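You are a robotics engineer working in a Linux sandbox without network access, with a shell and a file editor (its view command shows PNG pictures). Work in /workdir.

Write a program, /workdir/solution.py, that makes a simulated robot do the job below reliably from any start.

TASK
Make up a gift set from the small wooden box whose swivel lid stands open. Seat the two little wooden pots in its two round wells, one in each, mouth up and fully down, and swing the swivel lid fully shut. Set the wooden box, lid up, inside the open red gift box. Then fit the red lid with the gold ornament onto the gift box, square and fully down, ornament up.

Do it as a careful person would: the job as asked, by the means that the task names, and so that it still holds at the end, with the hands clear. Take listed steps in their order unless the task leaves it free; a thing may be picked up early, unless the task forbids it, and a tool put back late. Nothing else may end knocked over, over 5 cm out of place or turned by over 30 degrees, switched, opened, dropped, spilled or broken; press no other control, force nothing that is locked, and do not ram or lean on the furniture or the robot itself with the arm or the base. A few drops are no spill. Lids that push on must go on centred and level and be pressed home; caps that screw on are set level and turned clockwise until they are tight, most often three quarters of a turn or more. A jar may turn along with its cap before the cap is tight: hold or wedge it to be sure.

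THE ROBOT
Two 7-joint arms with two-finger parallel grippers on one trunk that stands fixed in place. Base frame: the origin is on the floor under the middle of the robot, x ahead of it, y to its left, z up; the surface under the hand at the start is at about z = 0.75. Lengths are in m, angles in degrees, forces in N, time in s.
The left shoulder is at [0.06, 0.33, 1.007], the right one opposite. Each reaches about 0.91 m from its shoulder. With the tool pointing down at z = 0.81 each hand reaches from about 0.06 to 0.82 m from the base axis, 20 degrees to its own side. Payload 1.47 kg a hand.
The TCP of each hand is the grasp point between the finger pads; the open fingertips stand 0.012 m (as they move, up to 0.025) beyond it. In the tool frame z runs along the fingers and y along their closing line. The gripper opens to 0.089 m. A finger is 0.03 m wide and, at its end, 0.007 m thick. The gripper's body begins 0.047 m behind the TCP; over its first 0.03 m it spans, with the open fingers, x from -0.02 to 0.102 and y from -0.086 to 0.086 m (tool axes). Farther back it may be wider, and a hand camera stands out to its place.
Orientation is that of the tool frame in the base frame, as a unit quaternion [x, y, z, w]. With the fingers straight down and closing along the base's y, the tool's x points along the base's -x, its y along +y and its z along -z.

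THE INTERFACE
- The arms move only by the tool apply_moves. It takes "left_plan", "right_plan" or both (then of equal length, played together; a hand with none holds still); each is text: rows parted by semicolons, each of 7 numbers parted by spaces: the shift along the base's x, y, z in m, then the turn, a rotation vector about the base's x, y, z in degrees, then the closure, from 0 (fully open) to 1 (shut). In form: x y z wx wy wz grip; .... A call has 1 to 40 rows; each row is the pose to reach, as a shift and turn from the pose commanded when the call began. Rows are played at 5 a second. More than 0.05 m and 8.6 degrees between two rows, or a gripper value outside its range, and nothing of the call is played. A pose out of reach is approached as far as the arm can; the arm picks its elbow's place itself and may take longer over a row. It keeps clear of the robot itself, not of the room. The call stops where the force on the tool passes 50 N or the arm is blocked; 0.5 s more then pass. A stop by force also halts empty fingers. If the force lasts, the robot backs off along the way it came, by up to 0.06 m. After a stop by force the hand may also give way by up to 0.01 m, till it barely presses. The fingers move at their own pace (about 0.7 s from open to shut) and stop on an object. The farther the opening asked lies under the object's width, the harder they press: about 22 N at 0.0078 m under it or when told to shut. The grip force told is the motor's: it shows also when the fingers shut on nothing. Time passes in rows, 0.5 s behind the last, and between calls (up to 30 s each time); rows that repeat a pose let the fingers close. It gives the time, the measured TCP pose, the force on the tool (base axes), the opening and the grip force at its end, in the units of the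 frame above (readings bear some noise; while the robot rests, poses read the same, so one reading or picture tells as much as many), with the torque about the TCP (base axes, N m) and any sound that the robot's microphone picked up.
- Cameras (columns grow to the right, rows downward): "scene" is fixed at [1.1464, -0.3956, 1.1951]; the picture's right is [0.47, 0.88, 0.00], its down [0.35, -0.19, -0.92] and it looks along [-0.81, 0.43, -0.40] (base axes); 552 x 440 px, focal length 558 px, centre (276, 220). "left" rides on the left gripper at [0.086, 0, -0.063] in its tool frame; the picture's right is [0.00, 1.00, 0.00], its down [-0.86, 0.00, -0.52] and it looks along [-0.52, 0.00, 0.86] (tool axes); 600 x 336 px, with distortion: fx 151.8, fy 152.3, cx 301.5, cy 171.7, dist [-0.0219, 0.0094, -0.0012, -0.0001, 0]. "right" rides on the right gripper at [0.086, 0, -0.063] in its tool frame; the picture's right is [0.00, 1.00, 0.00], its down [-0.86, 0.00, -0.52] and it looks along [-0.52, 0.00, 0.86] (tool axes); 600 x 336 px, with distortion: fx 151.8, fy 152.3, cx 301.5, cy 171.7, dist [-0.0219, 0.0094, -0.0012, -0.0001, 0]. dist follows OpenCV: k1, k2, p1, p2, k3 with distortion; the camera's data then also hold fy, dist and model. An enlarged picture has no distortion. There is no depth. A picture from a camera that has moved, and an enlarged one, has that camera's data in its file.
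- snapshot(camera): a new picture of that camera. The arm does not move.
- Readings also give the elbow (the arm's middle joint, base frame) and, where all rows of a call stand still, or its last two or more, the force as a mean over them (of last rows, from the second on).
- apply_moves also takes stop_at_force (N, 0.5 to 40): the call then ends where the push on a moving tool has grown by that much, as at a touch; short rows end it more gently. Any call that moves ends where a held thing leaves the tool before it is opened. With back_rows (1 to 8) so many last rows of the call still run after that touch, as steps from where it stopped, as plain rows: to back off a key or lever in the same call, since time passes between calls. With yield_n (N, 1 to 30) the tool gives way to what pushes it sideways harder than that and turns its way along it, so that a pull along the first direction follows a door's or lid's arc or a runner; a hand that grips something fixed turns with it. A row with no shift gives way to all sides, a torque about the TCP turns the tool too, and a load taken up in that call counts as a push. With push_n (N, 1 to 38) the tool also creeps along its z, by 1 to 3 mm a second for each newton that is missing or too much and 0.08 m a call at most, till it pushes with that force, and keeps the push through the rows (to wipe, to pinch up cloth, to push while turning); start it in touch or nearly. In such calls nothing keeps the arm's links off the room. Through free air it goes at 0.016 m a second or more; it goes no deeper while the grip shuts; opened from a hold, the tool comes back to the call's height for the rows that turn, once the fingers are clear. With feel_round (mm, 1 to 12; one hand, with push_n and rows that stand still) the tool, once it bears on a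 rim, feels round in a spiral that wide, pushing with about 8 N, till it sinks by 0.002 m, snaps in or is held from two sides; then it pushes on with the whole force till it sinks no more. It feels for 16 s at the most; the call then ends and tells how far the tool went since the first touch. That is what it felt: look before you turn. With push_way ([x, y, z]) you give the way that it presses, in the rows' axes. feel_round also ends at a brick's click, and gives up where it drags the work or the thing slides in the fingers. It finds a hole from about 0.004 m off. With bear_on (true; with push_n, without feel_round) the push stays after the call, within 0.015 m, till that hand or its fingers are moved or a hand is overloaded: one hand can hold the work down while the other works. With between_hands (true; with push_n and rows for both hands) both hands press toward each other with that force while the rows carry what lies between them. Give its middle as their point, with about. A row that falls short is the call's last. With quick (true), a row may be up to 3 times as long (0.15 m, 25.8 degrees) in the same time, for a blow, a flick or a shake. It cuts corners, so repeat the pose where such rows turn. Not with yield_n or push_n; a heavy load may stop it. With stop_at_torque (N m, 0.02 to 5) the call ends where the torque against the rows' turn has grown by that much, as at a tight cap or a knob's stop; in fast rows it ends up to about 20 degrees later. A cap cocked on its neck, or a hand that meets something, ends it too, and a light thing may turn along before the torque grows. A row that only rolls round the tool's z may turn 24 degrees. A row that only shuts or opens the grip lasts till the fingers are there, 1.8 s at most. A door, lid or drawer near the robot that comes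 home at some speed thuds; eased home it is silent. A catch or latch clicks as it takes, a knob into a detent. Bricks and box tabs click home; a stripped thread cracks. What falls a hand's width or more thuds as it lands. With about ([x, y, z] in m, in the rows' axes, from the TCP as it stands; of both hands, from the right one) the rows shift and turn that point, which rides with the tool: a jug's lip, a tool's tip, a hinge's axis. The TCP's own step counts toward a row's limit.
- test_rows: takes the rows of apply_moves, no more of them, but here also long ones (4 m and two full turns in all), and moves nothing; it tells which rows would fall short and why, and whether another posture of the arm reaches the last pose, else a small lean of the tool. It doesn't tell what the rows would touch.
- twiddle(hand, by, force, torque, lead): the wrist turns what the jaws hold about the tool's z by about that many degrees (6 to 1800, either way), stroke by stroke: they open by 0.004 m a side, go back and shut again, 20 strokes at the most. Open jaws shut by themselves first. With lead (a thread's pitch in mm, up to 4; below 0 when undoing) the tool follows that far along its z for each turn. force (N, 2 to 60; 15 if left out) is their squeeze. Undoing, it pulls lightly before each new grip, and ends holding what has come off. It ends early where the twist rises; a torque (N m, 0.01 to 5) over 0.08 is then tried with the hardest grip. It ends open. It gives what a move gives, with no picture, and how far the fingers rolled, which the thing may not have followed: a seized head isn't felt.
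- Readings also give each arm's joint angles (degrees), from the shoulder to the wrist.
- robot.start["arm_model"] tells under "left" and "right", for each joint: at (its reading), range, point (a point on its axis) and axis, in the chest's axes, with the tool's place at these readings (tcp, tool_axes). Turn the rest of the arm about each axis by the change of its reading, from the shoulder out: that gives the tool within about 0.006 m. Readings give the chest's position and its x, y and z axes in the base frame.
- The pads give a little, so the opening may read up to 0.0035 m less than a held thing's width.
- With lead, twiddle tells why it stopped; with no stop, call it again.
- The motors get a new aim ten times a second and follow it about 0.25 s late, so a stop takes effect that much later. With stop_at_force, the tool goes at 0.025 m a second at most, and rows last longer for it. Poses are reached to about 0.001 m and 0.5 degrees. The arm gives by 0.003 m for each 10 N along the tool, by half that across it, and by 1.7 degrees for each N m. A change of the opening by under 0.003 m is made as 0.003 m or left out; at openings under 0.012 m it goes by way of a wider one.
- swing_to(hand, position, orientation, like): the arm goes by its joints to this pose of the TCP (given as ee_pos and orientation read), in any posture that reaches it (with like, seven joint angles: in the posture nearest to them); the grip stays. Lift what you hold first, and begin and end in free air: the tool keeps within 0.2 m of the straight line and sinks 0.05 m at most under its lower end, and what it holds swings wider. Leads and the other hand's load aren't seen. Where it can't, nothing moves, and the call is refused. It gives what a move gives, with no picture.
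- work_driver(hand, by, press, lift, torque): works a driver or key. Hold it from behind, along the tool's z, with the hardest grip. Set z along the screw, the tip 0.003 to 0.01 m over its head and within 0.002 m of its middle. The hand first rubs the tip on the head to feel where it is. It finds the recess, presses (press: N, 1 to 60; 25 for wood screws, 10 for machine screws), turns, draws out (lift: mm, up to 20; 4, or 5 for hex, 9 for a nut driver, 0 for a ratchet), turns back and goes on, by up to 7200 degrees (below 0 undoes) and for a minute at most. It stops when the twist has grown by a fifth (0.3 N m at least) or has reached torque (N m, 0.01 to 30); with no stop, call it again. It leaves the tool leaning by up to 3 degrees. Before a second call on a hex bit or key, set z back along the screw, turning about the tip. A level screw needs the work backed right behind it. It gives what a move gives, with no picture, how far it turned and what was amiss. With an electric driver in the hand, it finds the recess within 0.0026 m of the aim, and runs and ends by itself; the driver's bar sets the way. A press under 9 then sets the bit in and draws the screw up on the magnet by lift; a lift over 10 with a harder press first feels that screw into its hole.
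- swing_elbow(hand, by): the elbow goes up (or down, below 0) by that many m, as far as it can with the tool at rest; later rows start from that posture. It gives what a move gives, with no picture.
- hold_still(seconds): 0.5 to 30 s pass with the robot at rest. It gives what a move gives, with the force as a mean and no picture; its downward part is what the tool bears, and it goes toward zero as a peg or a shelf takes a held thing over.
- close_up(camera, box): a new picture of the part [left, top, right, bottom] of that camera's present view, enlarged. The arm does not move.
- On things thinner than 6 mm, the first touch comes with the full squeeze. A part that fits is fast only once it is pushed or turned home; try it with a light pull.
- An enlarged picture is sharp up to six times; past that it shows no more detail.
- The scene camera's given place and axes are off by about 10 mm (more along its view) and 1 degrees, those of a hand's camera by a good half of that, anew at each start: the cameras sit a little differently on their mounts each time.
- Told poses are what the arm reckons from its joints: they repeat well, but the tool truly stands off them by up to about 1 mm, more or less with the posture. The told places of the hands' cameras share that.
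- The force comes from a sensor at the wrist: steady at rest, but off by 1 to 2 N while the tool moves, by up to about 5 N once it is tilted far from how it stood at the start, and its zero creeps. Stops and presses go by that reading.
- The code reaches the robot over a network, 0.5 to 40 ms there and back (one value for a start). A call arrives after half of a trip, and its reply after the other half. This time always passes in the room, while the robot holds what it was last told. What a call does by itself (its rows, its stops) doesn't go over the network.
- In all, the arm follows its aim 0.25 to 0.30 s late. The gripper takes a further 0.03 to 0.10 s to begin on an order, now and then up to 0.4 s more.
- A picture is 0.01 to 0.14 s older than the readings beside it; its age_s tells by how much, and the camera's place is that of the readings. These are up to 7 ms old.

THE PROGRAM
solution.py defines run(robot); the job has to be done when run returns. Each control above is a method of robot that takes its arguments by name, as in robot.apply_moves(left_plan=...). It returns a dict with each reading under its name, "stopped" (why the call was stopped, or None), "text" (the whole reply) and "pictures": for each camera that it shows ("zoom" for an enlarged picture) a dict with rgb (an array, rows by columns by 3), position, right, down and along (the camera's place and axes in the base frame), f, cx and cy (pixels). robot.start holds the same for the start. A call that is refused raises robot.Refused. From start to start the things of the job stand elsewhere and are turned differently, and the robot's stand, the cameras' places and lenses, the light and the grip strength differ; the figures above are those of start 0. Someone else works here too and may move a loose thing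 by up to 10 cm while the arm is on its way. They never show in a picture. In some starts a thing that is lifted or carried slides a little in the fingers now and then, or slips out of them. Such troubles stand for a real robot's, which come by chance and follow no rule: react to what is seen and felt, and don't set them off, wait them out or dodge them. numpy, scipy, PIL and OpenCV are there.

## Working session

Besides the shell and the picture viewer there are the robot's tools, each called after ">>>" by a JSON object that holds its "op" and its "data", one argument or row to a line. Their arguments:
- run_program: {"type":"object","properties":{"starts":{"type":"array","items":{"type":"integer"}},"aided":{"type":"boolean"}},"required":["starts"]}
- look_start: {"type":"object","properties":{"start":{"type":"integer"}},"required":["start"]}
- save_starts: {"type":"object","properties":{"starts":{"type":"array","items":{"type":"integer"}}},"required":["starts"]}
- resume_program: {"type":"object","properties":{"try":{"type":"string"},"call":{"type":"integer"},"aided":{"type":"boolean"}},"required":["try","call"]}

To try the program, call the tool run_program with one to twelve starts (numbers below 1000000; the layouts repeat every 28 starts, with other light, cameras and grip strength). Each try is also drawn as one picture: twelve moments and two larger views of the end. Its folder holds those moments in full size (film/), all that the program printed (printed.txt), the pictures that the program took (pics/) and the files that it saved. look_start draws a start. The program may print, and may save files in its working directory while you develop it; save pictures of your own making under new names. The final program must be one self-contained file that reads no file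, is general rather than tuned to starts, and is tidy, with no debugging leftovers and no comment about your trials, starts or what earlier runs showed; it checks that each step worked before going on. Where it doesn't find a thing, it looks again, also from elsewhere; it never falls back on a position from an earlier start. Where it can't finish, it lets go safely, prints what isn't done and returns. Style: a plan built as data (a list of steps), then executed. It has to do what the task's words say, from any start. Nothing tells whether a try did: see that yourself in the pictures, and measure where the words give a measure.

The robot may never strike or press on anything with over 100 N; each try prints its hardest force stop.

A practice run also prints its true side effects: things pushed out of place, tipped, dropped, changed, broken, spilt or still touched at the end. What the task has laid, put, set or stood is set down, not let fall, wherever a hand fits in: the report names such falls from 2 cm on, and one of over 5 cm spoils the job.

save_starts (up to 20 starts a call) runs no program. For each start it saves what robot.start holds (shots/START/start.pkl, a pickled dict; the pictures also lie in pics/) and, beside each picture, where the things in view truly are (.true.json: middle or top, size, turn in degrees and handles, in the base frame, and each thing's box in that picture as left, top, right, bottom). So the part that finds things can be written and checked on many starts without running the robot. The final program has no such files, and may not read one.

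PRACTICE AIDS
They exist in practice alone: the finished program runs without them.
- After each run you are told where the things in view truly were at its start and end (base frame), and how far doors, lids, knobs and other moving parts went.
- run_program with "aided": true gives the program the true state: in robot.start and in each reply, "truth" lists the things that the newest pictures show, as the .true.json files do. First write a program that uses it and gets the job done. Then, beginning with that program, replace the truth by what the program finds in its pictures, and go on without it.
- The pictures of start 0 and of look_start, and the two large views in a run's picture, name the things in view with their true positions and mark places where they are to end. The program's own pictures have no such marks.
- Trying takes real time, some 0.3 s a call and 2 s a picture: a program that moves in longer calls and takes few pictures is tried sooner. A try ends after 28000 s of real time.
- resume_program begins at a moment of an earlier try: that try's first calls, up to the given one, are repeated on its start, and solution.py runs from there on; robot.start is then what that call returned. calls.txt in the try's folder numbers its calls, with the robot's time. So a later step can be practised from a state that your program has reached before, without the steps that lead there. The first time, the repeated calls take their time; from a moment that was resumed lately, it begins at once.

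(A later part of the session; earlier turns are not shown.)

```bash
cd /workdir; cat dev/p1_head.py dev/p4_arm.py
```

```text
"""Makes up a gift set: two pots into the wooden box, its swivel lid shut, the
wooden box into the red gift box, and the red lid on top.

The hand cameras are calibrated on the gift box, and each thing is located by
fitting its outline to the edges in a picture just before it is handled.
Lengths are in m, angles in degrees, forces in N.
"""
from collections import Counter, namedtuple
from functools import lru_cache, partial
from itertools import islice, product

import cv2
import numpy as np
from scipy.spatial.transform import Rotation

# ---------------------------------------------------------------- the things
TABLE = 0.75
STOCK_HEIGHT = 0.17                             # parcels and bins at the back of the table
POT_RADIUS, POT_HEIGHT, POT_BULGE, POT_MOUTH = 0.0166, 0.017, 0.0077, 0.0097
CASE = np.array([0.099, 0.048, 0.026])          # the wooden box without its lid
SWIVEL = np.array([0.099, 0.048, 0.0067])       # its swivel lid
PIN = np.array([-0.0450, -0.0193])              # the lid's pin, from the box's middle
WELLS, WELL_RADIUS, WELL_FLOOR = (-0.0228, 0.0228), 0.019, 0.0025
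GIFT = np.array([0.165, 0.157, 0.040])          # the red gift box
GIFT_WALL, GIFT_FLOOR = 0.003, 0.004
COVER = np.array([0.173, 0.165, 0.0383])        # the red lid
COVER_SHEET, KNOB_WIDTH, KNOB_HEIGHT = 0.004, 0.024, 0.016

# ----------------------------------------------------------------- the robot
OPENING = 0.0888
SHOULDER = {"left": np.array([0.06, 0.33, 1.007]), "right": np.array([0.06, -0.33, 1.007])}
SIDE = {"left": 1, "right": -1}
ARM_LENGTH, WRIST_BACK, WRIST_UP = 0.645, 0.076, 0.247
UP = np.array([0.0, 0.0, 1.0])


class Trouble(Exception):
    """A step did not go as it should have."""


class NoWay(Trouble):
    """This hand cannot get at a thing, though the other one may."""


# ------------------------------------------------------------------ geometry
def wrap(angle, period=360.0):
    return (angle + period / 2) % period - period / 2


def heading(angle):
    return np.array([np.cos(np.radians(angle)), np.sin(np.radians(angle))])


def about_z(angle):
    c, s = heading(angle)
    return np.array([[c, -s, 0.0], [s, c, 0.0], [0.0, 0.0, 1.0]])


def turn(vector):
    return cv2.Rodrigues(np.radians(np.asarray(vector, float)))[0]


def turn_vector(matrix):
    return Rotation.from_matrix(matrix).as_rotvec(degrees=True)


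def yaw_of(axes):
    """The turn about the vertical of a thing or of a downward tool."""
    return np.degrees(np.arctan2(-axes[0, 1], axes[1, 1]))


def downward(yaw, lean=0.0):
    """Tool axes with the fingers down, closing along y at yaw 0; a lean raises the camera."""
    return about_z(yaw) @ turn([0, 180 + lean, 0])


def unit(vectors):
    return vectors / np.maximum(np.linalg.norm(vectors, axis=-1, keepdims=True), 1e-12)


def distance(a, b):
    return float(np.hypot(a[0] - b[0], a[1] - b[1]))


def above(place, height):
    return np.array([place[0], place[1], height])


def circle(count):
    angles = np.arange(count) * 2 * np.pi / count
    return np.stack([np.cos(angles), np.sin(angles), 0 * angles], 1)


def fingertip(width):
    """How far the fingertips stand beyond the TCP: they swing on links."""
    return np.sqrt(0.055 ** 2 - (0.0355 - (OPENING - width) / 2) ** 2) - 0.030


class Block(namedtuple("Block", "centre axes half")):
    """A cuboid."""

    def local(self, points):
        return (points - self.centre) @ self.axes

    def world(self, points):
        return self.centre + np.asarray(points) @ self.axes.T

    def grown(self, by):
        return self._replace(half=self.half + by)

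    def gap(self, points):
        """Signed distance of points from the surface."""
        excess = np.abs(self.local(points)) - self.half
        return np.linalg.norm(np.maximum(excess, 0), axis=-1) + np.minimum(excess.max(-1), 0)

    def hides(self, eye, points):
        start = self.local(eye)
        way = self.local(points) - start + 1e-12
        a, b = (-self.half - start) / way, (self.half - start) / way
        enter, leave = np.minimum(a, b).max(-1), np.maximum(a, b).min(-1)
        return (enter < leave) & (enter < 1) & (leave > 0)

    def skin(self, pitch):
        """Points spread over the surface."""
        ticks = [np.linspace(-1, 1, int(2 * h / pitch) + 2) for h in self.half]
        grid = np.stack(np.meshgrid(*ticks), -1).reshape(-1, 3)
        return self.world(grid[np.abs(grid).max(1) == 1] * self.half)


def hand_blocks(position, axes, width):
    """The gripper as cuboids: pads, fingers and links, then its body and camera."""
    tip, half = fingertip(width), width / 2
    finger = [((-0.015, half, tip - 0.042), (0.015, half + 0.007, tip)),
              ((-0.011, half, tip - 0.065), (0.011, half + 0.017, tip - 0.013)),
              ((-0.018, half, -0.070), (0.018, half + 0.045, tip - 0.055))]
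    spans = [np.array(span) * (1, side, 1) for span in finger for side in (1, -1)]
    spans += [np.array([(-0.040, -0.062, -0.160), (0.040, 0.062, -0.052)]),
              np.array([(-0.062, -0.025, -0.150), (-0.040, 0.025, -0.080)]),
              np.array([(0.070, -0.025, -0.100), (0.112, 0.025, -0.047)])]
    return [Block(position + axes @ s.mean(0), axes, np.abs(s[1] - s[0]) / 2) for s in spans]


@lru_cache(maxsize=None)
def hand_skin(width):
    """Points on the gripper, in its tool frame."""
    blocks = hand_blocks(np.zeros(3), np.eye(3), width)
    return np.vstack([block.skin(0.008 if i < 4 else 0.03) for i, block in enumerate(blocks)])


def skin(blocks, pitch=0.012):
    return np.vstack([block.skin(pitch) for block in blocks])


def clearance(points, blocks):
    return min(block.gap(points).min() for block in blocks)


# ------------------------------------------------------------------ the arms
# What a hand holds: its name, its width between the pads, its cuboids in the tool frame.
Load = namedtuple("Load", "name width blocks")


class Arm:
    """One arm with its gripper and camera."""

    def __init__(self, robot, name):
        self.robot, self.name, self.side = robot, name, SIDE[name]
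        self.mount, self.calibrated = np.zeros(6), False
        self.opening, self.parked, self.pressing = OPENING, False, False
        self.load = self.taken_from = None
        self.read(robot.start)
        self.aim, self.aim_axes = self.position, self.axes

    def read(self, reply):
        self.position = np.array(reply[self.name + "_ee_pos"])
        self.axes = Rotation.from_quat(reply[self.name + "_orientation"]).as_matrix()
        self.width = reply[self.name + "_width"]
        self.joints = reply[self.name + "_joint angles"]

    @property
    def yaw(self):
        return yaw_of(self.aim_axes)

    def bearing(self, place):
        way = place[:2] - SHOULDER[self.name][:2]
        return np.degrees(np.arctan2(way[1], way[0]))

    def wrist(self, place, yaw):
        """The last joint's angle from 0 to 360, with the elbow up and the fingers down."""
        return (self.side * (yaw - self.bearing(place))) % 360

    def spare_reach(self, place):
        rise = place[2] + WRIST_UP - SHOULDER[self.name][2]
        return (np.sqrt(ARM_LENGTH ** 2 - rise ** 2) + WRIST_BACK
                - distance(place, SHOULDER[self.name]))

    def within_reach(self, place, spare=0.0):
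        """The place, or the nearest one as high that the hand reaches."""
        short = min(self.spare_reach(place) - spare, 0)
        return above(place[:2] + short * heading(self.bearing(place)), place[2])

    def reaches(self, place, yaw, lean=0.0):
        if lean:
            place = place - WRIST_UP * (downward(yaw, lean)[:, 2] + UP)
        return self.spare_reach(place) > 0 and 20 <= self.wrist(place, yaw) <= 340

    def play(self, poses, **options):
        """Plays tool poses as rows; tells whether they all ran without a stop."""
        pressed, self.pressing, self.parked = self.pressing, "push_n" in options, False
        for first in range(0, len(poses), 24):
            part = poses[first:first + 24]
            rows = [[*(position - self.aim), *turn_vector(axes @ self.aim_axes.T),
                     1 - self.opening / OPENING] for position, axes in part]
            plan = "; ".join(" ".join(f"{value:.5f}" for value in row) for row in rows)
            reply = self.robot.apply_moves(**{self.name + "_plan": plan}, **options)
            self.read(reply)
            # The arm scatters round its commanded pose, which is tracked by averaging.
            miss, twist = self.position - part[-1][0], turn_vector(self.axes @ part[-1][1].T)
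            short = np.linalg.norm(miss) > 0.008 or np.linalg.norm(twist) > 3
            gain = 1.0 if short or reply["stopped"] or np.linalg.norm(miss) > 0.0013 else 0.3
            self.aim, self.aim_axes = part[-1][0] + gain * miss, turn(gain * twist) @ part[-1][1]
            self.check_load(settle=bool(reply["stopped"]))
            if reply["stopped"]:
                return False
            if short and not (pressed or self.pressing):
                raise Trouble(f"the {self.name} hand fell short of its aim")
        return True

    def check_load(self, settle):
        if self.load and settle:
            self.read(self.robot.hold_still(seconds=0.5))
        if self.load and self.width < self.load.width - 0.005:
            name, self.load = self.load.name, None
            raise Trouble(f"the {name} slipped out of the fingers")

    def line(self, position, axes, step):
        shift = position - self.aim
        twist = np.zeros(3) if axes is None else turn_vector(axes @ self.aim_axes.T)
        count = int(max(np.linalg.norm(shift) / step, np.linalg.norm(twist) / 6)) + 1
        return [(self.aim + t * shift, turn(t * twist) @ self.aim_axes)
                for t in np.arange(1, count + 1) / count]

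    def follow(self, poses):
        if not self.play(poses):
            raise Trouble(f"the {self.name} hand was stopped on its way")

    def move(self, position, axes=None, step=0.02):
        self.follow(self.line(position, axes, step))

    def feel(self, position, axes=None, step=0.004, force=4):
        """Moves gently towards a pose; tells whether a touch ended the move."""
        return not self.play(self.line(position, axes, step), stop_at_force=force)

    def rise(self, height):
        if self.aim[2] < height - 0.003:
            self.move(self.within_reach(above(self.aim, height)), step=0.012 if self.load else 0.02)

    def set_opening(self, opening):
        if opening != self.opening:
            self.opening = opening
            self.play([(self.aim, self.aim_axes)] * 2)

    def pinch(self, name, width):
        self.set_opening(width - 0.010)
        if abs(self.width - width) > 0.003:
            self.set_opening(min(max(self.width, width) + 0.010, OPENING))
            raise Trouble(f"the fingers did not close on the {name}")

    def pick_up(self, name, width, blocks):
        self.pinch(name, width)
        self.hold(name, width, blocks)
        self.taken_from = blocks[0].centre
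        height = max(self.carry_height(), self.aim[2] + 0.008)
        self.move(self.within_reach(above(self.aim, height)), downward(self.yaw), step=0.012)

    def hold(self, name, width, blocks):
        """Notes how a thing sits in the hand."""
        self.load = Load(name, width, [
            Block((b.centre - self.position) @ self.axes, self.axes.T @ b.axes, b.half)
            for b in blocks])

    def holds(self, name):
        return bool(self.load) and self.load.name == name

    def held(self):
        return [Block(self.position + self.axes @ b.centre, self.axes @ b.axes, b.half)
                for b in (self.load.blocks if self.load else [])]

    def carry_height(self):
        """The TCP's height at which the load clears the things, even if it sags in the fingers."""
        sag = 0.007 if self.holds(NAMES[Pot]) else 0.024
        return TABLE + GIFT[2] + sag + skin(self.load.blocks, 1.0)[:, 2].max()

    def pose_for(self, block):
        """The tool pose that brings the first cuboid of the load onto this one."""
        axes = block.axes @ self.load.blocks[0].axes.T
        return block.centre - axes @ self.load.blocks[0].centre, axes

    def release(self, by=0.010):
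        width, self.load = self.width, None
        self.set_opening(width + 0.0015)
        self.set_opening(width + by)

    def swing(self, place, wrist):
        """Goes by the joints to a high place, or as near as it reaches, with the elbow up."""
        place, bearing = self.within_reach(place, 0.03), self.bearing(place)
        axes = downward(bearing + self.side * wrist)
        self.parked = False
        self.read(self.robot.swing_to(
            hand=self.name, position=place.tolist(),
            orientation=Rotation.from_matrix(axes).as_quat().tolist(),
            like=[float(-self.side * bearing), 15, 0, 100, 0, 60, float(wrist - 180)]))
        self.aim, self.aim_axes = self.position, self.axes

    def park(self):
        if not self.parked:
            self.rise(HIGH)
            self.swing((0.33, 0.52 * self.side, 1.02), 60)
            self.parked = True

    def view(self, picture):
        fingers = hand_blocks(self.position, self.axes, self.width)[:6]
        margin = 0.0015 if self.calibrated else 0.006
        return View(picture, self.mount, [block.grown(margin) for block in fingers])

    def snapshot(self):
        return self.view(self.robot.snapshot(camera=self.name)["pictures"][self.name])

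    def close_up(self, blocks, margin):
        """An enlarged picture that takes in these cuboids."""
        lens = self.robot.start["pictures"][self.name]
        began = Rotation.from_quat(self.robot.start[self.name + "_orientation"]).as_matrix()
        corners = (skin([block.grown(margin) for block in blocks], 1.0) - self.position) @ self.axes
        pixels = View(lens, self.mount).project(
            self.robot.start[self.name + "_ee_pos"] + corners @ began.T)
        size = np.array(lens["rgb"].shape[1::-1])
        low = np.clip(pixels.min(0), 0, size - 60)
        high = np.clip(pixels.max(0), low + 60, size)
        reply = self.robot.close_up(camera=self.name, box=[int(v) for v in (*low, *high)])
        return self.view(reply["pictures"]["zoom"])
```

```bash
cd /workdir; ls -la /tmp/mock1.txt; pgrep -af mock; cat dev/p5_bench.py
```

```text
-rw-r--r-- 1 agent agent 0 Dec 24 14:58 /tmp/mock1.txt
# ----------------------------------------------------------------- the bench
# Heights of the TCP at which the hand, or the hand with the red lid, clears the things,
# and at which it may swing by its joints.
CRUISE, COVER_CRUISE, HIGH = TABLE + 0.095, TABLE + 0.128, TABLE + 0.17


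class Bench:
    """The two arms and what has been seen of the table."""

    def __init__(self, robot):
        self.robot = robot
        self.left, self.right = Arm(robot, "left"), Arm(robot, "right")
        self.front, self.back = WORK_AREA[:, 0]
        self.gift = self.cover = self.case = None
        self.pots, self.seated, self.case_set_down = [], set(), False

    def take_arm(self, name, swapped=False):
        """The arm of that name, or its fellow if swapped, with the other one out of its way."""
        arm, other = (self.left, self.right)[::-SIDE[name] if swapped else SIDE[name]]
        other.park()
        return arm

    def has_pot(self, index):
        return index in self.seated

    def is_shut(self):
        return self.case[4] < 3

    def is_packed(self):
        return self.case_set_down and self.case[2] == TABLE + GIFT_FLOOR

    def is_covered(self):
        return (self.cover is not None and distance(self.cover, self.gift) < 0.02
                and abs(self.cover[2] - TABLE - GIFT[2] - COVER_SHEET) < 0.0025)

    def gift_walls(self):
        gift = Gift.blocks(self.gift)[0]
        walls = []
        for axis, side in product((0, 1), (1, -1)):
            inset = np.eye(3)[axis] * (gift.half[axis] - GIFT_WALL / 2)
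            walls.append(Block(gift.world(side * inset), gift.axes, gift.half - inset))
        return walls

    def obstacles(self, *without):
        """The cuboids of the stock and of each thing whose pose is not among those given."""
        blocks = [Block(np.array([self.back + 0.3, 0, TABLE]), np.eye(3),
                        np.array([0.3, 2.0, STOCK_HEIGHT]))]
        things = [(Gift, self.gift), (Cover, self.cover), (Case, self.case)]
        for shape, pose in things + [(Pot, pot) for pot in self.pots]:
            if pose is not None and not any(pose is other for other in without):
                blocks += self.gift_walls() if shape is Gift else shape.blocks(pose)
        return blocks

    def screens(self, arm, *without):
        return [block.grown(0.002) for block in self.obstacles(*without)[1:] + arm.held()]

    def in_gift(self, place):
        return Gift.blocks(self.gift)[0].gap(above(place, TABLE + GIFT[2] / 2)) < 0

    def travel(self, arm, position, yaw, opening=None):
        """Goes over the things to a pose, within the wrist's range and clear of the stock."""
        arm.rise(min(position[2], COVER_CRUISE))
        arm.opening = arm.opening if opening is None else opening
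        start, start_yaw = arm.aim, arm.yaw
        roll = arm.wrist(position, yaw) - (arm.joints[6] + 180)
        expected = arm.bearing(position) - arm.bearing(start) + arm.side * roll
        spin = expected + wrap(yaw - start_yaw - expected)
        lean = turn_vector(arm.aim_axes @ downward(start_yaw).T)
        body = np.vstack([hand_skin(arm.opening), *(
            block.skin(0.05) for block in (arm.load.blocks if arm.load else []))])

        def pose(t):
            return (start + t * (position - start),
                    turn((1 - t) * lean) @ downward(start_yaw + t * spin))

        def extent(place, axes):
            points = place + body @ axes.T
            return (points[:, 0] - np.maximum(points[:, 2] - TABLE - STOCK_HEIGHT, 0)).max()

        limit = max(self.back - 0.012, extent(*pose(0)), extent(*pose(1)))
        count = int(max(np.linalg.norm(position - start) / 0.03, abs(spin) / 7.2,
                        np.linalg.norm(lean) / 2)) + 1
        poses = [pose(t) for t in np.arange(1, count + 1) / count]
        arm.follow([(place - (max(extent(place, axes) - limit, 0), 0, 0), axes)
                    for place, axes in poses])

    def lookouts(self, arm):
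        """Places and wrist angles to look at the table from, in rounds."""
        rows = {"right": (0.06, -0.18, -0.42), "left": (0.06, 0.32)}[arm.name]
        near = max(self.front, 0.37)
        for x, z, yaw, shift in ((0.11, 0.97, 0, 0), (0.22, 0.93, 100, 0.07), (0.06, 0.92, 60, -0.07)):
            places = [np.array([near + x, y + shift, z]) for y in rows]
            yield [(place, np.clip(wrap(arm.wrist(place, arm.side * yaw)), 20, 180))
                   for place in places]

    def overviews(self, arm):
        """Yields a growing list of wide pictures, each time with some from new places."""
        views = []
        for lookouts in self.lookouts(arm):
            arm.rise(HIGH)
            arm.set_opening(OPENING)
            for place, wrist in lookouts:
                arm.swing(place, wrist)
                views.append(arm.snapshot())
            yield views

    def look_at_case(self, arm, view=None, free=(0, 1, 3, 4)):
        """Measures the wooden box anew, seeking it nearby if it has been moved."""
        screens = self.screens(arm, self.case)
        view = view or arm.close_up(Case.blocks(self.case), 0.015)
        found = (fit_case(view, self.case, 0.007, screens, free)
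                 or search_case(arm.snapshot(), around(self.case, 0.22), screens, self.case[2]))
        self.case = pose_found(Case, found)

    def look_at_gift(self, arm, view=None):
        self.gift = self.look_at_red(arm, Gift, self.gift, view)

    def look_at_cover(self, arm):
        self.cover = self.look_at_red(arm, Cover, self.cover)

    def look_at_red(self, arm, shape, pose, view=None):
        """Measures a red thing anew, seeking it nearby unless the lid blocks the camera."""
        screens = self.screens(arm, pose)
        view = view or arm.close_up(shape.blocks(pose), 0.015)
        if arm.holds(NAMES[Cover]):
            return pose_found(shape, fit_red(view, shape, pose, (0.004, 0.010), screens, [0]))
        return pose_found(shape, fit_red(view, shape, pose, (0.004, 0.014), screens)
                          or search_red(arm.snapshot(), shape, around(pose, 0.25), screens))

    def look_at_pot(self, arm):
        """Measures the first loose pot anew, seeking it nearby if it has been moved."""
        pot = self.pots[0]
        screens, foot = self.screens(arm, pot), Pot.foot(pot)
        found = (fit_pot(arm.close_up(Pot.blocks(pot), 0.02), pot, foot, 0.007, screens)
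                 or next(iter(search_pots(arm.snapshot(), around(pot, 0.14), screens, foot)), None))
        self.pots[0] = pose_found(Pot, found)


def pose_found(shape, found):
    if not found:
        raise Trouble(f"the {NAMES[shape]} is not where it was")
    return found.pose


def best_of(views, search):
    """The pose of the best find in several pictures; one seen from nearby counts more."""
    finds = [(view, search(view)) for view in views]
    rated = [(merit(found) / np.linalg.norm(found.pose[:3] - view.eye), found.pose)
             for view, found in finds if found]
    return max(rated, key=lambda pair: pair[0], default=(0, None))[1]


# ------------------------------------------------------------------ planning
class Station(namedtuple("Station", "place yaw lean", defaults=(0.0,))):
    """A pose of the tool. A way to do something is a list of stations."""

    @property
    def axes(self):
        return downward(self.yaw, self.lean)

    @classmethod
    def of(cls, position, axes):
        return cls(position, yaw_of(axes), np.degrees(np.arcsin(axes[2, 0])))


GAPE = 0.014        # how much wider than a thing the fingers are on their way down to it
LEAST_ROOM, AMPLE_ROOM = 0.003, 0.012
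NEAREST_LEAN = 0.31  # with more reach to spare than this, the wrist cannot lean the hand back


def best_way(arm, options, opening, obstacles, near_wrist=None):
    """Among (way, cost) options, a roomy way that turns the wrist little, or None."""
    near_wrist = arm.joints[6] + 180 if near_wrist is None else near_wrist
    ranked = sorted((cost + abs(arm.wrist(way[0].place, way[0].yaw) - near_wrist) / 360, i)
                    for i, (way, cost) in enumerate(options)
                    if all(arm.reaches(above(stop.place, CRUISE), stop.yaw, stop.lean) for stop in way))
    best, lowest = None, np.inf
    for cost, i in ranked:
        if cost >= lowest:
            break
        way = options[i][0]
        room = clearance(np.vstack([stop.place + hand_skin(opening) @ stop.axes.T for stop in way]),
                         obstacles)
        cost += 2 * max(1 - room / AMPLE_ROOM, 0)
        if room > LEAST_ROOM and cost < lowest:
            best, lowest = way, cost
    return best


def way_over(bench, arm, pose):
    """A hover over a thing or just before it, lined up with it if that can be."""
    place = arm.within_reach(np.array([min(pose[0], bench.back - 0.10), pose[1], CRUISE]), 0.002)
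    options = [([Station(place, pose[3] + twist)], abs(wrap(twist, 180)) / 30)
               for twist in range(0, 360, 15)]
    return best_way(arm, options, OPENING, bench.obstacles())


def pot_width(pot):
    """A pot is gripped across its belly, or by its flat faces if it stands on edge."""
    return POT_HEIGHT if pot[4] == 90 else 2 * POT_RADIUS


def way_to_pot(arm, pot, obstacles, near_wrist=None):
    """A grip just under a pot's middle, from where it can be lifted straight up."""
    if clearance(skin(Pot.blocks(pot)) + UP * 0.02, obstacles) < LEAST_ROOM:
        return None
    place = pot[:3] + UP * (fingertip(pot_width(pot)) - 0.0045)
    yaws = pot[3] + np.array([90, 270]) if pot[4] == 90 else range(0, 360, 10)
    return best_way(arm, [([Station(place, yaw)], 0) for yaw in yaws], pot_width(pot) + GAPE,
                    obstacles, near_wrist)


def way_to_topple(arm, pot, obstacles):
    """A push with the shut fingers on the mouth's side of a pot that stands on edge."""
    height = Pot.foot(pot) + 0.022 + fingertip(0)
    places = [above(pot[:2] + offset * heading(pot[3]), height) for offset in (0.032, 0.0)]
    return best_way(arm, [([Station(place, pot[3] + half) for place in places], 0)
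                          for half in (0, 180)], 0.0, obstacles)


def corner_grip(place, yaw, lean):
    """The station at which the lower corners of the leaning fingers hold a pot at that place."""
    corner = np.array([-0.009, 0, fingertip(2 * POT_RADIUS) - 0.0035])
    return Station(place - downward(yaw, lean) @ corner, yaw, lean)


def way_to_upend(arm, pot, obstacles):
    """A grip with the leaning fingers, and a quarter turn onto the pot's edge."""
    options = [([corner_grip(above(pot, Pot.foot(pot) + height), yaw, lean)
                 for height, lean in ((POT_HEIGHT / 2, 58), (0.03, 58), (0.03, 28), (0.03, -2),
                                      (0.03, -32), (POT_RADIUS, -32))], 0)
               for yaw in arm.bearing(pot) + np.arange(135, 226, 15)]
    mid_reach = 0.14 < arm.spare_reach(above(pot, CRUISE)) < NEAREST_LEAN
    return best_way(arm, options, 2 * POT_RADIUS + GAPE, obstacles, 180) if mid_reach else None


def way_to_well(arm, case, index, obstacles):
    """The fingers just over the box's top on either side of a well."""
    place = Case.well(case, index) + UP * (0.001 + fingertip(2 * POT_RADIUS))
    options = [([Station(place, case[3] + twist)], abs(wrap(twist, 180)) / 300)
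               for twist in range(0, 360, 10)]
    return best_way(arm, options, 0.040, obstacles + Case.blocks(case)[1:])


def way_to_case(arm, case, obstacles, near_wrist=None):
    """A grip across the wooden box, near its middle."""
    height = case[2] + 0.009 + fingertip(CASE[1])
    options = [([Station(above(case[:2] + along * heading(case[3]), height), case[3] + half)],
                30 * abs(along)) for along, half in product((0, -0.01, 0.01, 0.02), (0, 180))]
    lid = Case.blocks(case)[1:] if case[4] > 5 else []
    return best_way(arm, options, CASE[1] + GAPE, obstacles + lid, near_wrist)


def way_to_shut(arm, case, obstacles):
    """A grip across the swivel lid, just over the box's top, and its arc to past the stop."""
    angles = np.linspace(case[4], -7, int(abs(case[4]) / 7) + 3)
    swept = [Case.blocks(np.array([*case[:4], angle]))[1] for angle in angles]
    if clearance(skin(swept), obstacles) < LEAST_ROOM:
        return None
    pin = above(Case.pin(case), case[2] + CASE[2] + 0.003 + fingertip(SWIVEL[1]))
    options = [([Station(pin + about_z(yaw) @ (lever, -PIN[1], 0), yaw + half)
                 for yaw in case[3] + angles], 30 * abs(lever - 0.035))
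               for lever, half in product((0.035, 0.025, 0.05), (0, 180))]
    return best_way(arm, options, SWIVEL[1] + GAPE, obstacles)


def way_to_stand(arm, block, obstacles):
    """The pose in which the hand lets go of its load with its first cuboid on this one."""
    return best_way(arm, [([Station.of(*arm.pose_for(block))], 0)], arm.load.width + GAPE, obstacles)


def way_into_gift(bench, arm):
    """Where the held wooden box goes: square in the gift box, as near its middle as can be."""
    gift, walls, options = Gift.blocks(bench.gift)[0], bench.gift_walls(), []
    ticks = np.arange(-0.024, 0.025, 0.004)
    for dx, dy, twist in product(ticks, ticks, (0, 90, 180, 270)):
        centre = above(gift.world((dx, dy, 0)), TABLE + GIFT_FLOOR + CASE[2] / 2)
        body = Block(centre, about_z(bench.gift[3] + twist), CASE / 2)
        if clearance(body.skin(1.0), walls) > 0.006:
            options.append(([Station.of(*arm.pose_for(body))], 20 * np.hypot(dx, dy)))
    return best_way(arm, options, CASE[1] + 0.010, bench.obstacles(bench.case))


def covering_yaw(arm, gift):
    """The tool's yaw over the gift box: lined up with it, the camera towards the other arm."""
    return 90 * arm.side + wrap(gift[3] - 90 * arm.side, 90)


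def way_to_cover(bench, arm):
    """A grip on the ornament's knob, leaning as the lid does."""
    normal, final_yaw = Cover.blocks(bench.cover)[0].axes[:, 2], covering_yaw(arm, bench.gift)
    options = []
    for half, twist in product((0, 180), range(-30, 31, 15)):
        yaw = bench.cover[3] + final_yaw - bench.gift[3] + half + twist
        ahead, across, _ = normal @ about_z(yaw)
        place = bench.cover[:3] + normal * (0.002 + fingertip(KNOB_WIDTH) + 0.026 * abs(across))
        options.append(([Station(place, yaw, np.degrees(np.arcsin(ahead)))], abs(twist) / 30))
    return best_way(arm, options, KNOB_WIDTH + GAPE, bench.obstacles(bench.cover),
                    arm.wrist(bench.gift, final_yaw))


def is_workable(bench, arm, case, margin=0.0):
    """Whether all that is left to do with the wooden box can be done where it stands."""
    others, fixed = ([block.grown(margin) for block in bench.obstacles(bench.case, *pots)]
                     for pots in ([], bench.pots))

    def ways():
        for pot in bench.pots:
            if way_to_pot(arm, pot, fixed[:1]):
                yield way_to_pot(arm, pot, fixed[:1] + [b.grown(margin) for b in Case.blocks(case)])
        for index in {0, 1} - bench.seated:
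            yield way_to_well(arm, case, index, others)
        yield way_to_case(arm, np.array([*case[:4], 0]), fixed)
        yield way_to_shut(arm, case, fixed)

    return all(ways())


def free_places(bench, shape, pose, twists=(0,)):
    """Yields poses on the table with room all round for a thing, the nearest first."""
    obstacles = bench.obstacles(pose) + Gift.blocks(bench.gift)
    ticks = np.arange(-0.30, 0.301, 0.02)
    shifts = sorted(product(ticks, ticks, twists), key=lambda s: np.hypot(*s[:2]) + abs(s[2]) / 1500)
    for dx, dy, twist in shifts:
        spot = pose + np.array([dx, dy, 0, twist, 0, 0])[:len(pose)]
        blocks = shape.blocks(spot)
        on_table = (skin(blocks[:1], 1.0)[:, 0].min() > bench.front + 0.01
                    and -0.55 < spot[1] < max(pose[1], 0.3) + 0.001)
        if on_table and clearance(skin(blocks), obstacles) > AMPLE_ROOM:
            yield spot


def way_to_draw(bench, arm, shape, pose):
    """A grip on a pot or a press on something larger, leaning if need be, and a pull into the open."""
    obstacles, body = bench.obstacles(pose), skin(shape.blocks(pose))
    top = above(pose, body[np.linalg.norm(body[:, :2] - pose[:2], axis=1) < 0.009, 2].max())
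    postures = [(yaw, 0) for yaw in range(0, 360, 30) if shape is not Pot]
    if arm.spare_reach(above(pose, CRUISE)) < NEAREST_LEAN:
        postures += product(arm.bearing(pose) + np.arange(150, 211, 10), (40, 58))

    def station(shift, yaw, lean):
        if shape is Pot:
            return corner_grip(pose[:3] + shift, yaw, lean)
        tip = downward(yaw, lean) @ (-0.015 * bool(lean), 0, fingertip(0))
        return Station(top + shift - tip, yaw, lean)

    def is_open(spot):
        path = np.vstack([body + t * (spot - pose)[:3] for t in np.linspace(0.2, 1, 5)])
        return (spot[0] < bench.back - 0.12 and arm.spare_reach(above(spot, COVER_CRUISE)) > 0.03
                and distance(spot, pose) > 0.04 and clearance(path, obstacles) > -0.002
                and clearance(path[-len(body):], obstacles) > 0.025)

    for spot in islice(filter(is_open, free_places(bench, shape, pose)), 12):
        shift, lift = (spot - pose)[:3], UP * 0.005
        options = [([station(by, yaw, lean) for by in (0, lift, shift / 2 + lift, shift + lift, shift)],
                    lean / 100) for yaw, lean in postures]
        way = best_way(arm, options, 2 * POT_RADIUS + GAPE if shape is Pot else 0.0, obstacles, 180)
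        if way:
            return way
    return None
```

```bash
cd /workdir; cat dev/p6_task.py
```

```text
# ------------------------------------------------------------------ handling
def approach(bench, arm, plan, look, opening=None, height=CRUISE):
    """Hovers over the start of a way, looking and planning anew until its thing stays put."""
    def hover(way):
        if not way:
            raise NoWay(f"the {arm.name} hand cannot get there")
        place = above(way[0].place, arm.carry_height() if arm.load else height)
        bench.travel(arm, place, way[0].yaw, opening)

    hover(plan())
    for _ in range(4):
        look(arm)
        way = plan()
        stayed = way and distance(way[0].place, arm.aim) < 0.012
        if not stayed or abs(wrap(way[0].yaw - arm.yaw)) > 16:
            hover(way)
        if stayed:
            return way
    raise Trouble("the thing does not stay put")


def descend(arm, station):
    if distance(station.place, arm.aim) > 0.002 or abs(wrap(station.yaw - arm.yaw)) > 2:
        arm.move(above(station.place, arm.aim[2]), station.axes)
    if arm.feel(station.place, station.axes) and arm.position[2] > station.place[2] + 0.002:
        raise Trouble("the fingers met something on their way down")


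def lean_in(bench, arm, station, opening):
    """Leans the hand as at a station, clear of the stock, and brings it over that station."""
    arm.rise(HIGH)
    arm.swing(np.array([min(station.place[0], bench.back - 0.13), station.place[1], HIGH]), 180)
    bench.travel(arm, above(arm.aim, CRUISE), station.yaw, opening)
    arm.move(arm.aim, station.axes)
    arm.move(above(station.place, CRUISE), station.axes)


def shift_pot(bench, arm, way):
    """Takes a pot along a way with the leaning fingers."""
    lean_in(bench, arm, way[0], 2 * POT_RADIUS + GAPE)
    descend(arm, way[0])
    arm.pinch(NAMES[Pot], 2 * POT_RADIUS)
    try:
        for station in way[1:-1]:
            arm.move(station.place, station.axes, step=0.01)
        arm.feel(way[-1].place - UP * 0.003, step=0.002, force=3)
    finally:
        arm.release()
    arm.rise(CRUISE)


def drag(bench, arm, way):
    """Slides a thing along a way under the shut fingertips, for as long as they stay on it."""
    lean_in(bench, arm, way[0], 0.0)
    if not arm.feel(way[0].place - UP * 0.016, step=0.003, force=3):
        raise Trouble("there is nothing under the fingers")
    for _ in range(5):
        stroke = arm.line(arm.aim + (way[-1].place - way[0].place) / 5, None, 0.005)
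        arm.play([(arm.aim, arm.aim_axes)] * 2 + stroke, push_n=14, push_way=[0, 0, -1])
        if arm.position[2] < way[0].place[2] - 0.016:
            break
    arm.rise(CRUISE)


def draw_out(bench, arm, shape):
    """Brings a thing that cannot be gripped where it stands into the open."""
    pose = bench.pots[0] if shape is Pot else bench.case if shape is Case else bench.cover
    way = way_to_draw(bench, arm, shape, pose)
    if not way:
        raise NoWay(f"the {arm.name} hand cannot get at the {NAMES[shape]}")
    (shift_pot if shape is Pot else drag)(bench, arm, way)
    pose[:2] += (way[-1].place - way[0].place)[:2]


def reach_for(bench, arm, shape, *approach_with):
    """Approaches a thing in order to grip it, drawing it out first if there is no way to it."""
    for _ in range(2):
        try:
            return approach(bench, arm, *approach_with)
        except NoWay:
            draw_out(bench, arm, shape)
    return approach(bench, arm, *approach_with)


def stand_load(arm, station):
    """Lowers what is held onto a station and lets go; tells whether it got down there."""
    arm.move(above(station.place, arm.aim[2]), station.axes)
    if not arm.feel(station.place + UP * 0.008):
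        arm.feel(station.place - UP * 0.006, step=0.0015, force=3)
    if 0.003 < arm.position[2] - station.place[2] < 0.034:
        # What has tipped in the fingers comes level as it is pressed on.
        arm.feel(station.place - UP * 0.003, step=0.002, force=9)
    if arm.position[2] > station.place[2] + 0.016:
        return False
    arm.release()
    arm.rise(CRUISE)
    return True


def put_aside(bench, arm, suits=lambda spot: True):
    """Stands what the hand holds on a free place that suits, near where it came from."""
    held, origin = arm.held()[0], arm.taken_from[:2]
    if arm.holds(NAMES[Pot]):
        shape, pose = Pot, Pot.standing(origin, TABLE, yaw_of(held.axes), 90 - 90 * round(held.axes[2, 2]))
    elif arm.holds(NAMES[Case]):
        shape, pose = Case, np.array([*origin, TABLE, yaw_of(held.axes), bench.case[4]])
        bench.case = pose
    else:
        shape, pose = Cover, np.array([*origin, TABLE + COVER[2], yaw_of(held.axes), 0, 0])
    taken = []
    for spot in free_places(bench, shape, pose, (0, -30, 30, -60, 60)):
        way = way_to_stand(arm, shape.blocks(spot)[0], bench.obstacles(pose))
        if way and all(distance(spot, other) > 0.08 for other in taken) and suits(spot):
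            bench.travel(arm, above(way[0].place, arm.carry_height()), way[0].yaw)
            if stand_load(arm, way[0]):
                return spot
            taken.append(spot)
        if len(taken) == 3:
            break
    raise Trouble(f"there is no free place for the {arm.load.name}")


def let_go(bench, arm):
    """Lowers what the hand holds onto whatever is under it."""
    arm.feel(above(arm.aim, TABLE))
    arm.release()


def hand_over(bench, arm):
    """Stands what the hand holds where the other hand reaches it too."""
    put_aside(bench, arm, lambda spot: all(
        other.spare_reach(above(spot, COVER_CRUISE)) > 0.02 for other in (bench.left, bench.right)))


# ------------------------------------------------------------------- surveys
def calibrate(bench, arm):
    """Finds how the camera sits on the hand from views of the gift box from several sides."""
    for overviews in bench.overviews(arm):
        # Until the mount is known, the box may seem to float or lean.
        gift = best_of(overviews, lambda view: search_red(view, Gift, WORK_AREA, lifts=(0.002,)))
        if gift is None:
            continue
        views = []
        for dx, dy, height, wrist in ((-0.03, 0.07, 0.19, 200), (-0.07, 0.0, 0.17, 145),
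                                      (0.0, 0.05, 0.20, 85), (0.02, -0.04, 0.18, 60),
                                      (-0.03, 0.0, 0.15, 25)):
            arm.swing(above(gift[:2] + (dx, dy * arm.side), TABLE + height), wrist)
            views.append(arm.close_up(Gift.blocks(gift), 0.03))
        guesses = [np.array([*gift[:2], TABLE + GIFT[2], gift[3] + quarter, 0, 0]) for quarter in (0, 90)]
        found = max((fit(views, Gift, guess, [0, 1, 3], 0.024, calibrate=True) for guess in guesses),
                    key=merit)
        if found.share > 0.8:
            bench.gift, arm.mount, arm.calibrated = found.pose, found.mount, True
            return
    raise Trouble("the gift box is not to be made out")


def survey_wooden_things(bench, arm):
    """Looks over the table for the boxes and the pots that are still loose."""
    handled = bench.case is not None
    for views in bench.overviews(arm):
        bench.front, bench.back = table_limits(views)
        gift, bench.cover = (best_of(views, lambda view: search_red(view, shape, WORK_AREA))
                             for shape in (Gift, Cover))
        if gift is None:
            continue
        bench.gift, bench.pots = gift, []
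        floors = [(views, np.array([[bench.front - 0.09, -0.70], [bench.back + 0.03, 0.35]]), TABLE)]
        if handled:
            arm.swing(above(gift, HIGH), 25)
            inside = arm.close_up(Gift.blocks(gift), 0.01)
            floors.append(([inside], around(gift, 0.11), TABLE + GIFT_FLOOR))
        case = find_case(bench, arm, floors)
        if case is None:
            continue
        bench.case = case
        if handled:
            inspect_case(bench, arm)
        lid = Case.blocks(bench.case)[1]
        for floor in floors + [(views, around(lid.centre, 0.07), lid.world(UP * lid.half)[2])]:
            if len(bench.pots) + len(bench.seated) < 2:
                gather_pots(bench, arm, *floor)
        if len(bench.pots) + len(bench.seated) >= 2:
            return
    raise Trouble("the gift box, the wooden box or a pot is nowhere to be seen")


def find_case(bench, arm, floors):
    screens = bench.screens(arm, bench.case)
    for views, area, foot in floors[::-1]:
        case = best_of(views, lambda view: search_case(view, area, screens, foot))
        if case is not None and bench.in_gift(case) == (foot > TABLE):
            return case
    return None


def gather_pots(bench, arm, views, area, foot):
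    finds = [(merit(found) / np.linalg.norm(found.pose[:3] - view.eye), found.pose)
             for view in views for found in search_pots(view, area, bench.screens(arm), foot)]
    for _, pot in sorted(finds, key=lambda pair: -pair[0]):
        if (len(bench.pots) + len(bench.seated) < 2 and bench.front < pot[0] < bench.back
                and Case.blocks(bench.case)[0].gap(pot[:3]) > 0
                and bench.in_gift(pot) == (foot == TABLE + GIFT_FLOOR)
                and all(distance(pot, other) > 1.5 * POT_RADIUS for other in bench.pots)):
            bench.pots.append(pot)


def survey_red_things(bench, arm):
    """Looks for the gift box and for its lid, which may lie on the rim and hide it."""
    for views in bench.overviews(arm):
        gift, cover = (best_of(views, lambda view: search_red(view, shape, WORK_AREA))
                       for shape in (Gift, Cover))
        if gift is None or cover is None or distance(gift, cover) < GIFT[1]:
            gift = bench.gift
            cover = best_of(views, lambda view: search_red(view, Cover, around(gift, 0.28),
                                                           lifts=(0.005, 0.02, 0.04)))
        if cover is not None:
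            bench.gift, bench.cover = gift, cover
            return
    raise Trouble("the red lid is nowhere to be seen")


# ------------------------------------------------------------------ the pots
def pick_pot(bench, arm, near_wrist=None):
    tilt = bench.pots[0][4]
    way = reach_for(bench, arm, Pot,
                    lambda: way_to_pot(arm, bench.pots[0], bench.obstacles(bench.pots[0]), near_wrist),
                    bench.look_at_pot, pot_width(bench.pots[0]) + GAPE)
    if bench.pots[0][4] != tilt:
        return
    descend(arm, way[0])
    pot = bench.pots.pop(0)
    arm.pick_up(NAMES[Pot], pot_width(pot), Pot.blocks(pot))


def turn_pot_over(bench, arm):
    """Turns a fallen pot by a quarter: from its mouth onto its edge, or from there upright."""
    def toppled(pot):
        return Pot.standing(pot[:2] - 0.024 * heading(pot[3]), Pot.foot(pot))

    def plan(pot):
        obstacles = bench.obstacles(pot)
        if pot[4] == 180:
            return way_to_upend(arm, pot, obstacles)
        roomy = (toppled(pot)[0] > bench.front + 0.03
                 and clearance(skin(Pot.blocks(toppled(pot))), obstacles) > 0)
        return way_to_topple(arm, pot, obstacles) if roomy else None

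    approach(bench, arm, lambda: way_over(bench, arm, bench.pots[0]), bench.look_at_pot, OPENING)
    bench.look_at_pot(arm)
    pot = bench.pots[0]
    if pot[4] == 0:
        return
    way = plan(pot)
    if not way:
        pick_pot(bench, arm)
        if arm.load:
            bench.pots.insert(0, put_aside(bench, arm, plan))
    elif pot[4] == 90:
        topple(bench, arm, way)
        bench.pots[0] = toppled(pot)
    else:
        shift_pot(bench, arm, way)
        bench.pots[0] = Pot.standing(pot, Pot.foot(pot), way[0].yaw, 90)


def topple(bench, arm, way):
    bench.travel(arm, above(way[0].place, CRUISE), way[0].yaw, 0.0)
    descend(arm, way[0])
    arm.feel(way[1].place)
    arm.rise(CRUISE)


def sight_pot_and_well(bench, arm):
    """Measures, in one picture, the wooden box and how the pot sits in the fingers."""
    view = arm.close_up(Case.blocks(bench.case)[:1] + arm.held(), 0.008)
    guesses = [np.array([*(arm.held()[0].centre + arm.axes @ (x, 0, z)), 0, 0])
               for x, z in product((0, -0.005, 0.005), (0, 0.004))]
    pot = max((fit([view], WholePot, guess, [0, 1, 2], 0.003) for guess in guesses), key=merit)
    if pot.share < 0.55:
        raise Trouble("the pot does not sit level between the fingers")
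    arm.hold(NAMES[Pot], 2 * POT_RADIUS, Pot.blocks(pot.pose))
    case = fit([view], Case, bench.case, [0, 1, 3], 0.005, bench.screens(arm, bench.case))
    if case.share > 0.5 and case.count > 40 and distance(case.pose, bench.case) < 0.006:
        bench.case = case.pose
    else:
        arm.rise(arm.carry_height())
        bench.look_at_case(arm)


def seat_pot(bench, arm, index):
    def plan():
        return way_to_well(arm, bench.case, index, bench.obstacles(bench.case))

    def over_well(gap):
        return above(Case.well(bench.case, index) - station.axes @ arm.load.blocks[0].centre,
                     station.place[2] + gap)

    if not bench.pots:
        raise Trouble("no loose pot is known")
    make_room(bench, arm)
    bench.pots.sort(key=lambda pot: not way_to_pot(arm, pot, bench.obstacles(pot)))
    way = plan()
    for _ in range(8):
        if bench.pots[0][4]:
            turn_pot_over(bench, arm)
        else:
            pick_pot(bench, arm, arm.wrist(way[0].place, way[0].yaw) if way else None)
        if arm.load:
            break
    else:
        raise Trouble("a pot cannot be stood mouth up")
    station = approach(bench, arm, plan, partial(sight_pot_and_well, bench))[0]
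    for _ in range(3):
        if arm.feel(over_well(0.008), station.axes):
            raise Trouble("the pot met something above its well")
        sight_pot_and_well(bench, arm)
        if distance(over_well(0), arm.aim) > 0.012:
            raise Trouble("the wooden box has been moved")
        if distance(over_well(0), arm.aim) < 0.002:
            break
    arm.feel(over_well(0), station.axes, step=0.002, force=3)
    if arm.position[2] > over_well(0.003)[2]:
        raise Trouble("the pot does not enter its well")
    arm.release(0.007)
    press_into_well(bench, arm, index)
    if index not in bench.seated:
        raise Trouble("the pot does not stand mouth up on the floor of its well")


def press_into_well(bench, arm, index):
    """Levels a pot in its well with the shut fingertips, feels its depth and looks at it."""
    well = Case.well(bench.case, index) + UP * fingertip(0)
    seated = well[2] - CASE[2] + WELL_FLOOR + POT_HEIGHT
    arm.rise(well[2] + 0.016)
    arm.opening = 0.0
    arm.move(above(well, arm.aim[2]))
    axes = arm.aim_axes
    for twist in (25, -25, 0):
        arm.feel(above(well, seated - 0.006), axes, step=0.002, force=5)
        if arm.position[2] < seated + 0.001 or not twist:
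            break
        arm.play([(arm.aim, about_z(angle) @ axes) for angle in twist * np.sin(np.linspace(0, 6.28, 24))],
                 push_n=4)
        arm.move(above(well, arm.position[2] + 0.005), axes)
    down = -0.004 < arm.position[2] - seated < 0.0025
    arm.rise(CRUISE)
    arm.set_opening(CASE[1] + GAPE)
    view = arm.close_up(Case.blocks(bench.case)[:1], 0.012)
    bench.look_at_case(arm, view, free=(0, 1, 3))
    bench.seated.discard(index)
    if down and is_seated(view, bench.case, index):
        bench.seated.add(index)


def study_case(bench, arm):
    approach(bench, arm, lambda: way_over(bench, arm, bench.case), bench.look_at_case, CASE[1] + GAPE)


def inspect_case(bench, arm):
    """Looks at the wooden box from nearby and, if it is open, finds out which wells hold a pot."""
    study_case(bench, arm)
    for index in (0, 1):
        way = way_to_well(arm, bench.case, index, bench.obstacles(bench.case))
        if way and bench.case[4] > 80:
            bench.travel(arm, above(way[0].place, CRUISE), way[0].yaw)
            press_into_well(bench, arm, index)


# ------------------------------------------------------------ the wooden box
def pick_case(bench, arm, near_wrist):
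    def look(arm):
        was_shut = bench.is_shut()
        bench.look_at_case(arm)
        if was_shut and not bench.is_shut():
            raise Trouble("the swivel lid stands ajar")

    way = reach_for(bench, arm, Case,
                    lambda: way_to_case(arm, bench.case, bench.obstacles(bench.case), near_wrist),
                    look, CASE[1] + GAPE)
    descend(arm, way[0])
    arm.pick_up(NAMES[Case], CASE[1], Case.blocks(bench.case))


def make_room(bench, arm):
    """Brings the wooden box elsewhere if it or its lid is too close to something."""
    for _ in range(3):
        if is_workable(bench, arm, bench.case):
            return
        if way_to_case(arm, bench.case, bench.obstacles(bench.case)):
            pick_case(bench, arm, near_wrist=180)
            bench.case = put_aside(bench, arm, partial(is_workable, bench, arm, margin=0.003))
            bench.look_at_case(arm)
        elif way_to_case(arm, bench.case, bench.obstacles(bench.case, *bench.pots)):
            return  # Only pots are in the way, and they are about to be taken.
        else:
            draw_out(bench, arm, Case)
            study_case(bench, arm)


def shut_case(bench, arm):
    make_room(bench, arm)
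    way = approach(bench, arm, lambda: way_to_shut(arm, bench.case, bench.obstacles(bench.case)),
                   bench.look_at_case, SWIVEL[1] + GAPE)
    descend(arm, way[0])
    arm.pinch("swivel lid", SWIVEL[1])
    try:
        # The box would turn along with its lid if it were not pressed onto the table.
        arm.play([(station.place, station.axes) for station in way[:1] * 3 + way], push_n=5)
    finally:
        arm.set_opening(SWIVEL[1] + GAPE)
    arm.rise(CRUISE)
    arm.set_opening(OPENING)
    bench.case = np.array([*bench.case[:4], 0])
    bench.look_at_case(arm)


def pack_case(bench, arm):
    # A wooden box that has dropped in is set down afresh, wherever the fingers fit round it.
    bench.case_set_down = (bench.in_gift(bench.case)
                           and not way_to_case(arm, bench.case, bench.obstacles(bench.case)))
    if bench.case_set_down:
        return
    pick_case(bench, arm, near_wrist=140)
    station = approach(bench, arm, lambda: way_into_gift(bench, arm), bench.look_at_gift)[0]
    body = arm.load.blocks[0]
    if not stand_load(arm, station):
        raise Trouble("the wooden box met something on its way down")
    bench.case_set_down = True
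    bench.case = np.array([*(station.place + station.axes @ body.centre)[:2], TABLE + GIFT_FLOOR,
                           yaw_of(station.axes @ body.axes), 0])
    arm.opening = OPENING
    arm.rise(HIGH)
    view = arm.close_up(Gift.blocks(bench.gift), 0.015)
    bench.look_at_gift(arm, view)
    bench.look_at_case(arm, view)
    if not bench.in_gift(bench.case):
        raise Trouble("the wooden box does not stand in the gift box")


# --------------------------------------------------------------- the red lid
def pose_of(block):
    """The pose of a cuboid as the Gift and Cover shapes take it."""
    yaw = yaw_of(block.axes)
    return np.array([*block.world(UP * block.half), yaw,
                     *turn_vector(block.axes @ about_z(-yaw))[:2]])


def sight_cover_and_gift(bench, arm):
    """Measures, in one picture, the gift box and how its lid sits in the fingers."""
    view = arm.close_up(arm.held() + Gift.blocks(bench.gift), 0.01)
    cover = fit_red(view, Cover, pose_of(arm.held()[0]), (0.004, 0.014), pinned=arm.axes[:, 1])
    if not cover:
        raise Trouble("the red lid is not to be made out in the hand")
    arm.hold(NAMES[Cover], KNOB_WIDTH, Cover.blocks(cover.pose))
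    if np.hypot(*cover.pose[4:]) > 12:
        raise Trouble("the red lid hangs askew in the fingers")
    bench.look_at_gift(arm, view)


def fit_cover(bench, arm):
    def home():
        """The lid's cuboid when it is fully down, turned the way round that suits the wrist."""
        yaw = yaw_of(downward(covering_yaw(arm, bench.gift)) @ arm.load.blocks[0].axes)
        top = above(bench.gift, TABLE + GIFT[2] + COVER_SHEET)
        return Cover.blocks(np.array([*top, yaw + wrap(bench.gift[3] - yaw, 180), 0, 0]))[0]

    def plan():
        """A hover from where the camera sees the rim past the lid."""
        goal = Station.of(*arm.pose_for(home()))
        way = [Station(above(goal.place[:2] + 0.034 * heading(goal.yaw), COVER_CRUISE), goal.yaw),
               goal._replace(place=above(goal.place, COVER_CRUISE))]
        return way if all(arm.reaches(*station) for station in way) else None

    way = reach_for(bench, arm, Cover, lambda: way_to_cover(bench, arm), bench.look_at_cover,
                    KNOB_WIDTH + GAPE, bench.cover[2] + 0.085)
    if bench.is_covered():
        return
    descend(arm, way[0])
    arm.pinch(NAMES[Cover], KNOB_WIDTH)
    # The fingers have drawn the knob midway between them.
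    across = arm.axes[:2, 1]
    bench.cover[:2] -= across * (across @ (bench.cover[:2] - arm.position[:2]))
    if bench.cover[2] == TABLE + COVER[2]:
        bench.look_at_cover(arm)
    cover, bench.cover = bench.cover, None
    arm.pick_up(NAMES[Cover], KNOB_WIDTH, Cover.blocks(cover))
    for hook in (False, True, True, True):
        approach(bench, arm, plan, partial(sight_cover_and_gift, bench))
        goal = home()
        if lower_cover(arm, goal, hook):
            break
    else:
        raise Trouble("the red lid does not go over the rim")
    arm.feel(arm.aim - UP * 0.008, step=0.001, force=8)
    arm.release(0.016)
    arm.rise(COVER_CRUISE)
    bench.cover = pose_of(goal)
    bench.look_at_cover(arm)


def lower_cover(arm, home, hook):
    """Lowers the lid over the rim, if asked by hooking one corner first; tells if it is down."""
    depth = COVER[2] - COVER_SHEET
    corner = home.axes @ (*np.sign(home.local(SHOULDER[arm.name])[:2]), 0)

    def pose(lift, shift=0.0, tilt=0.0):
        axes = turn(tilt * np.cross(UP, unit(corner))) @ home.axes
        mouth = home.centre + UP * (lift - COVER[2] / 2) + shift * corner
        return arm.pose_for(Block(mouth + axes[:, 2] * COVER[2] / 2, axes, home.half))

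    if hook:
        arm.move(*pose(depth + 0.012, 0.003, 3))
        stations = [(depth + 0.0015, 0.003, 3), (depth + 0.0015, -0.003, 3),
                    (depth + 0.0015, -0.002, 3), (depth - 0.004, -0.002), (0.006, -0.002),
                    (-0.004, -0.002)]
    else:
        arm.move(*pose(depth + 0.008))
        stations = [(depth - 0.004,), (0.006,), (-0.004,)]
    for station in stations:
        if arm.feel(*pose(*station), step=0.003 if station[0] == 0.006 else 0.0012, force=3):
            break
    return arm.position[2] < pose(0.008)[0][2]
```

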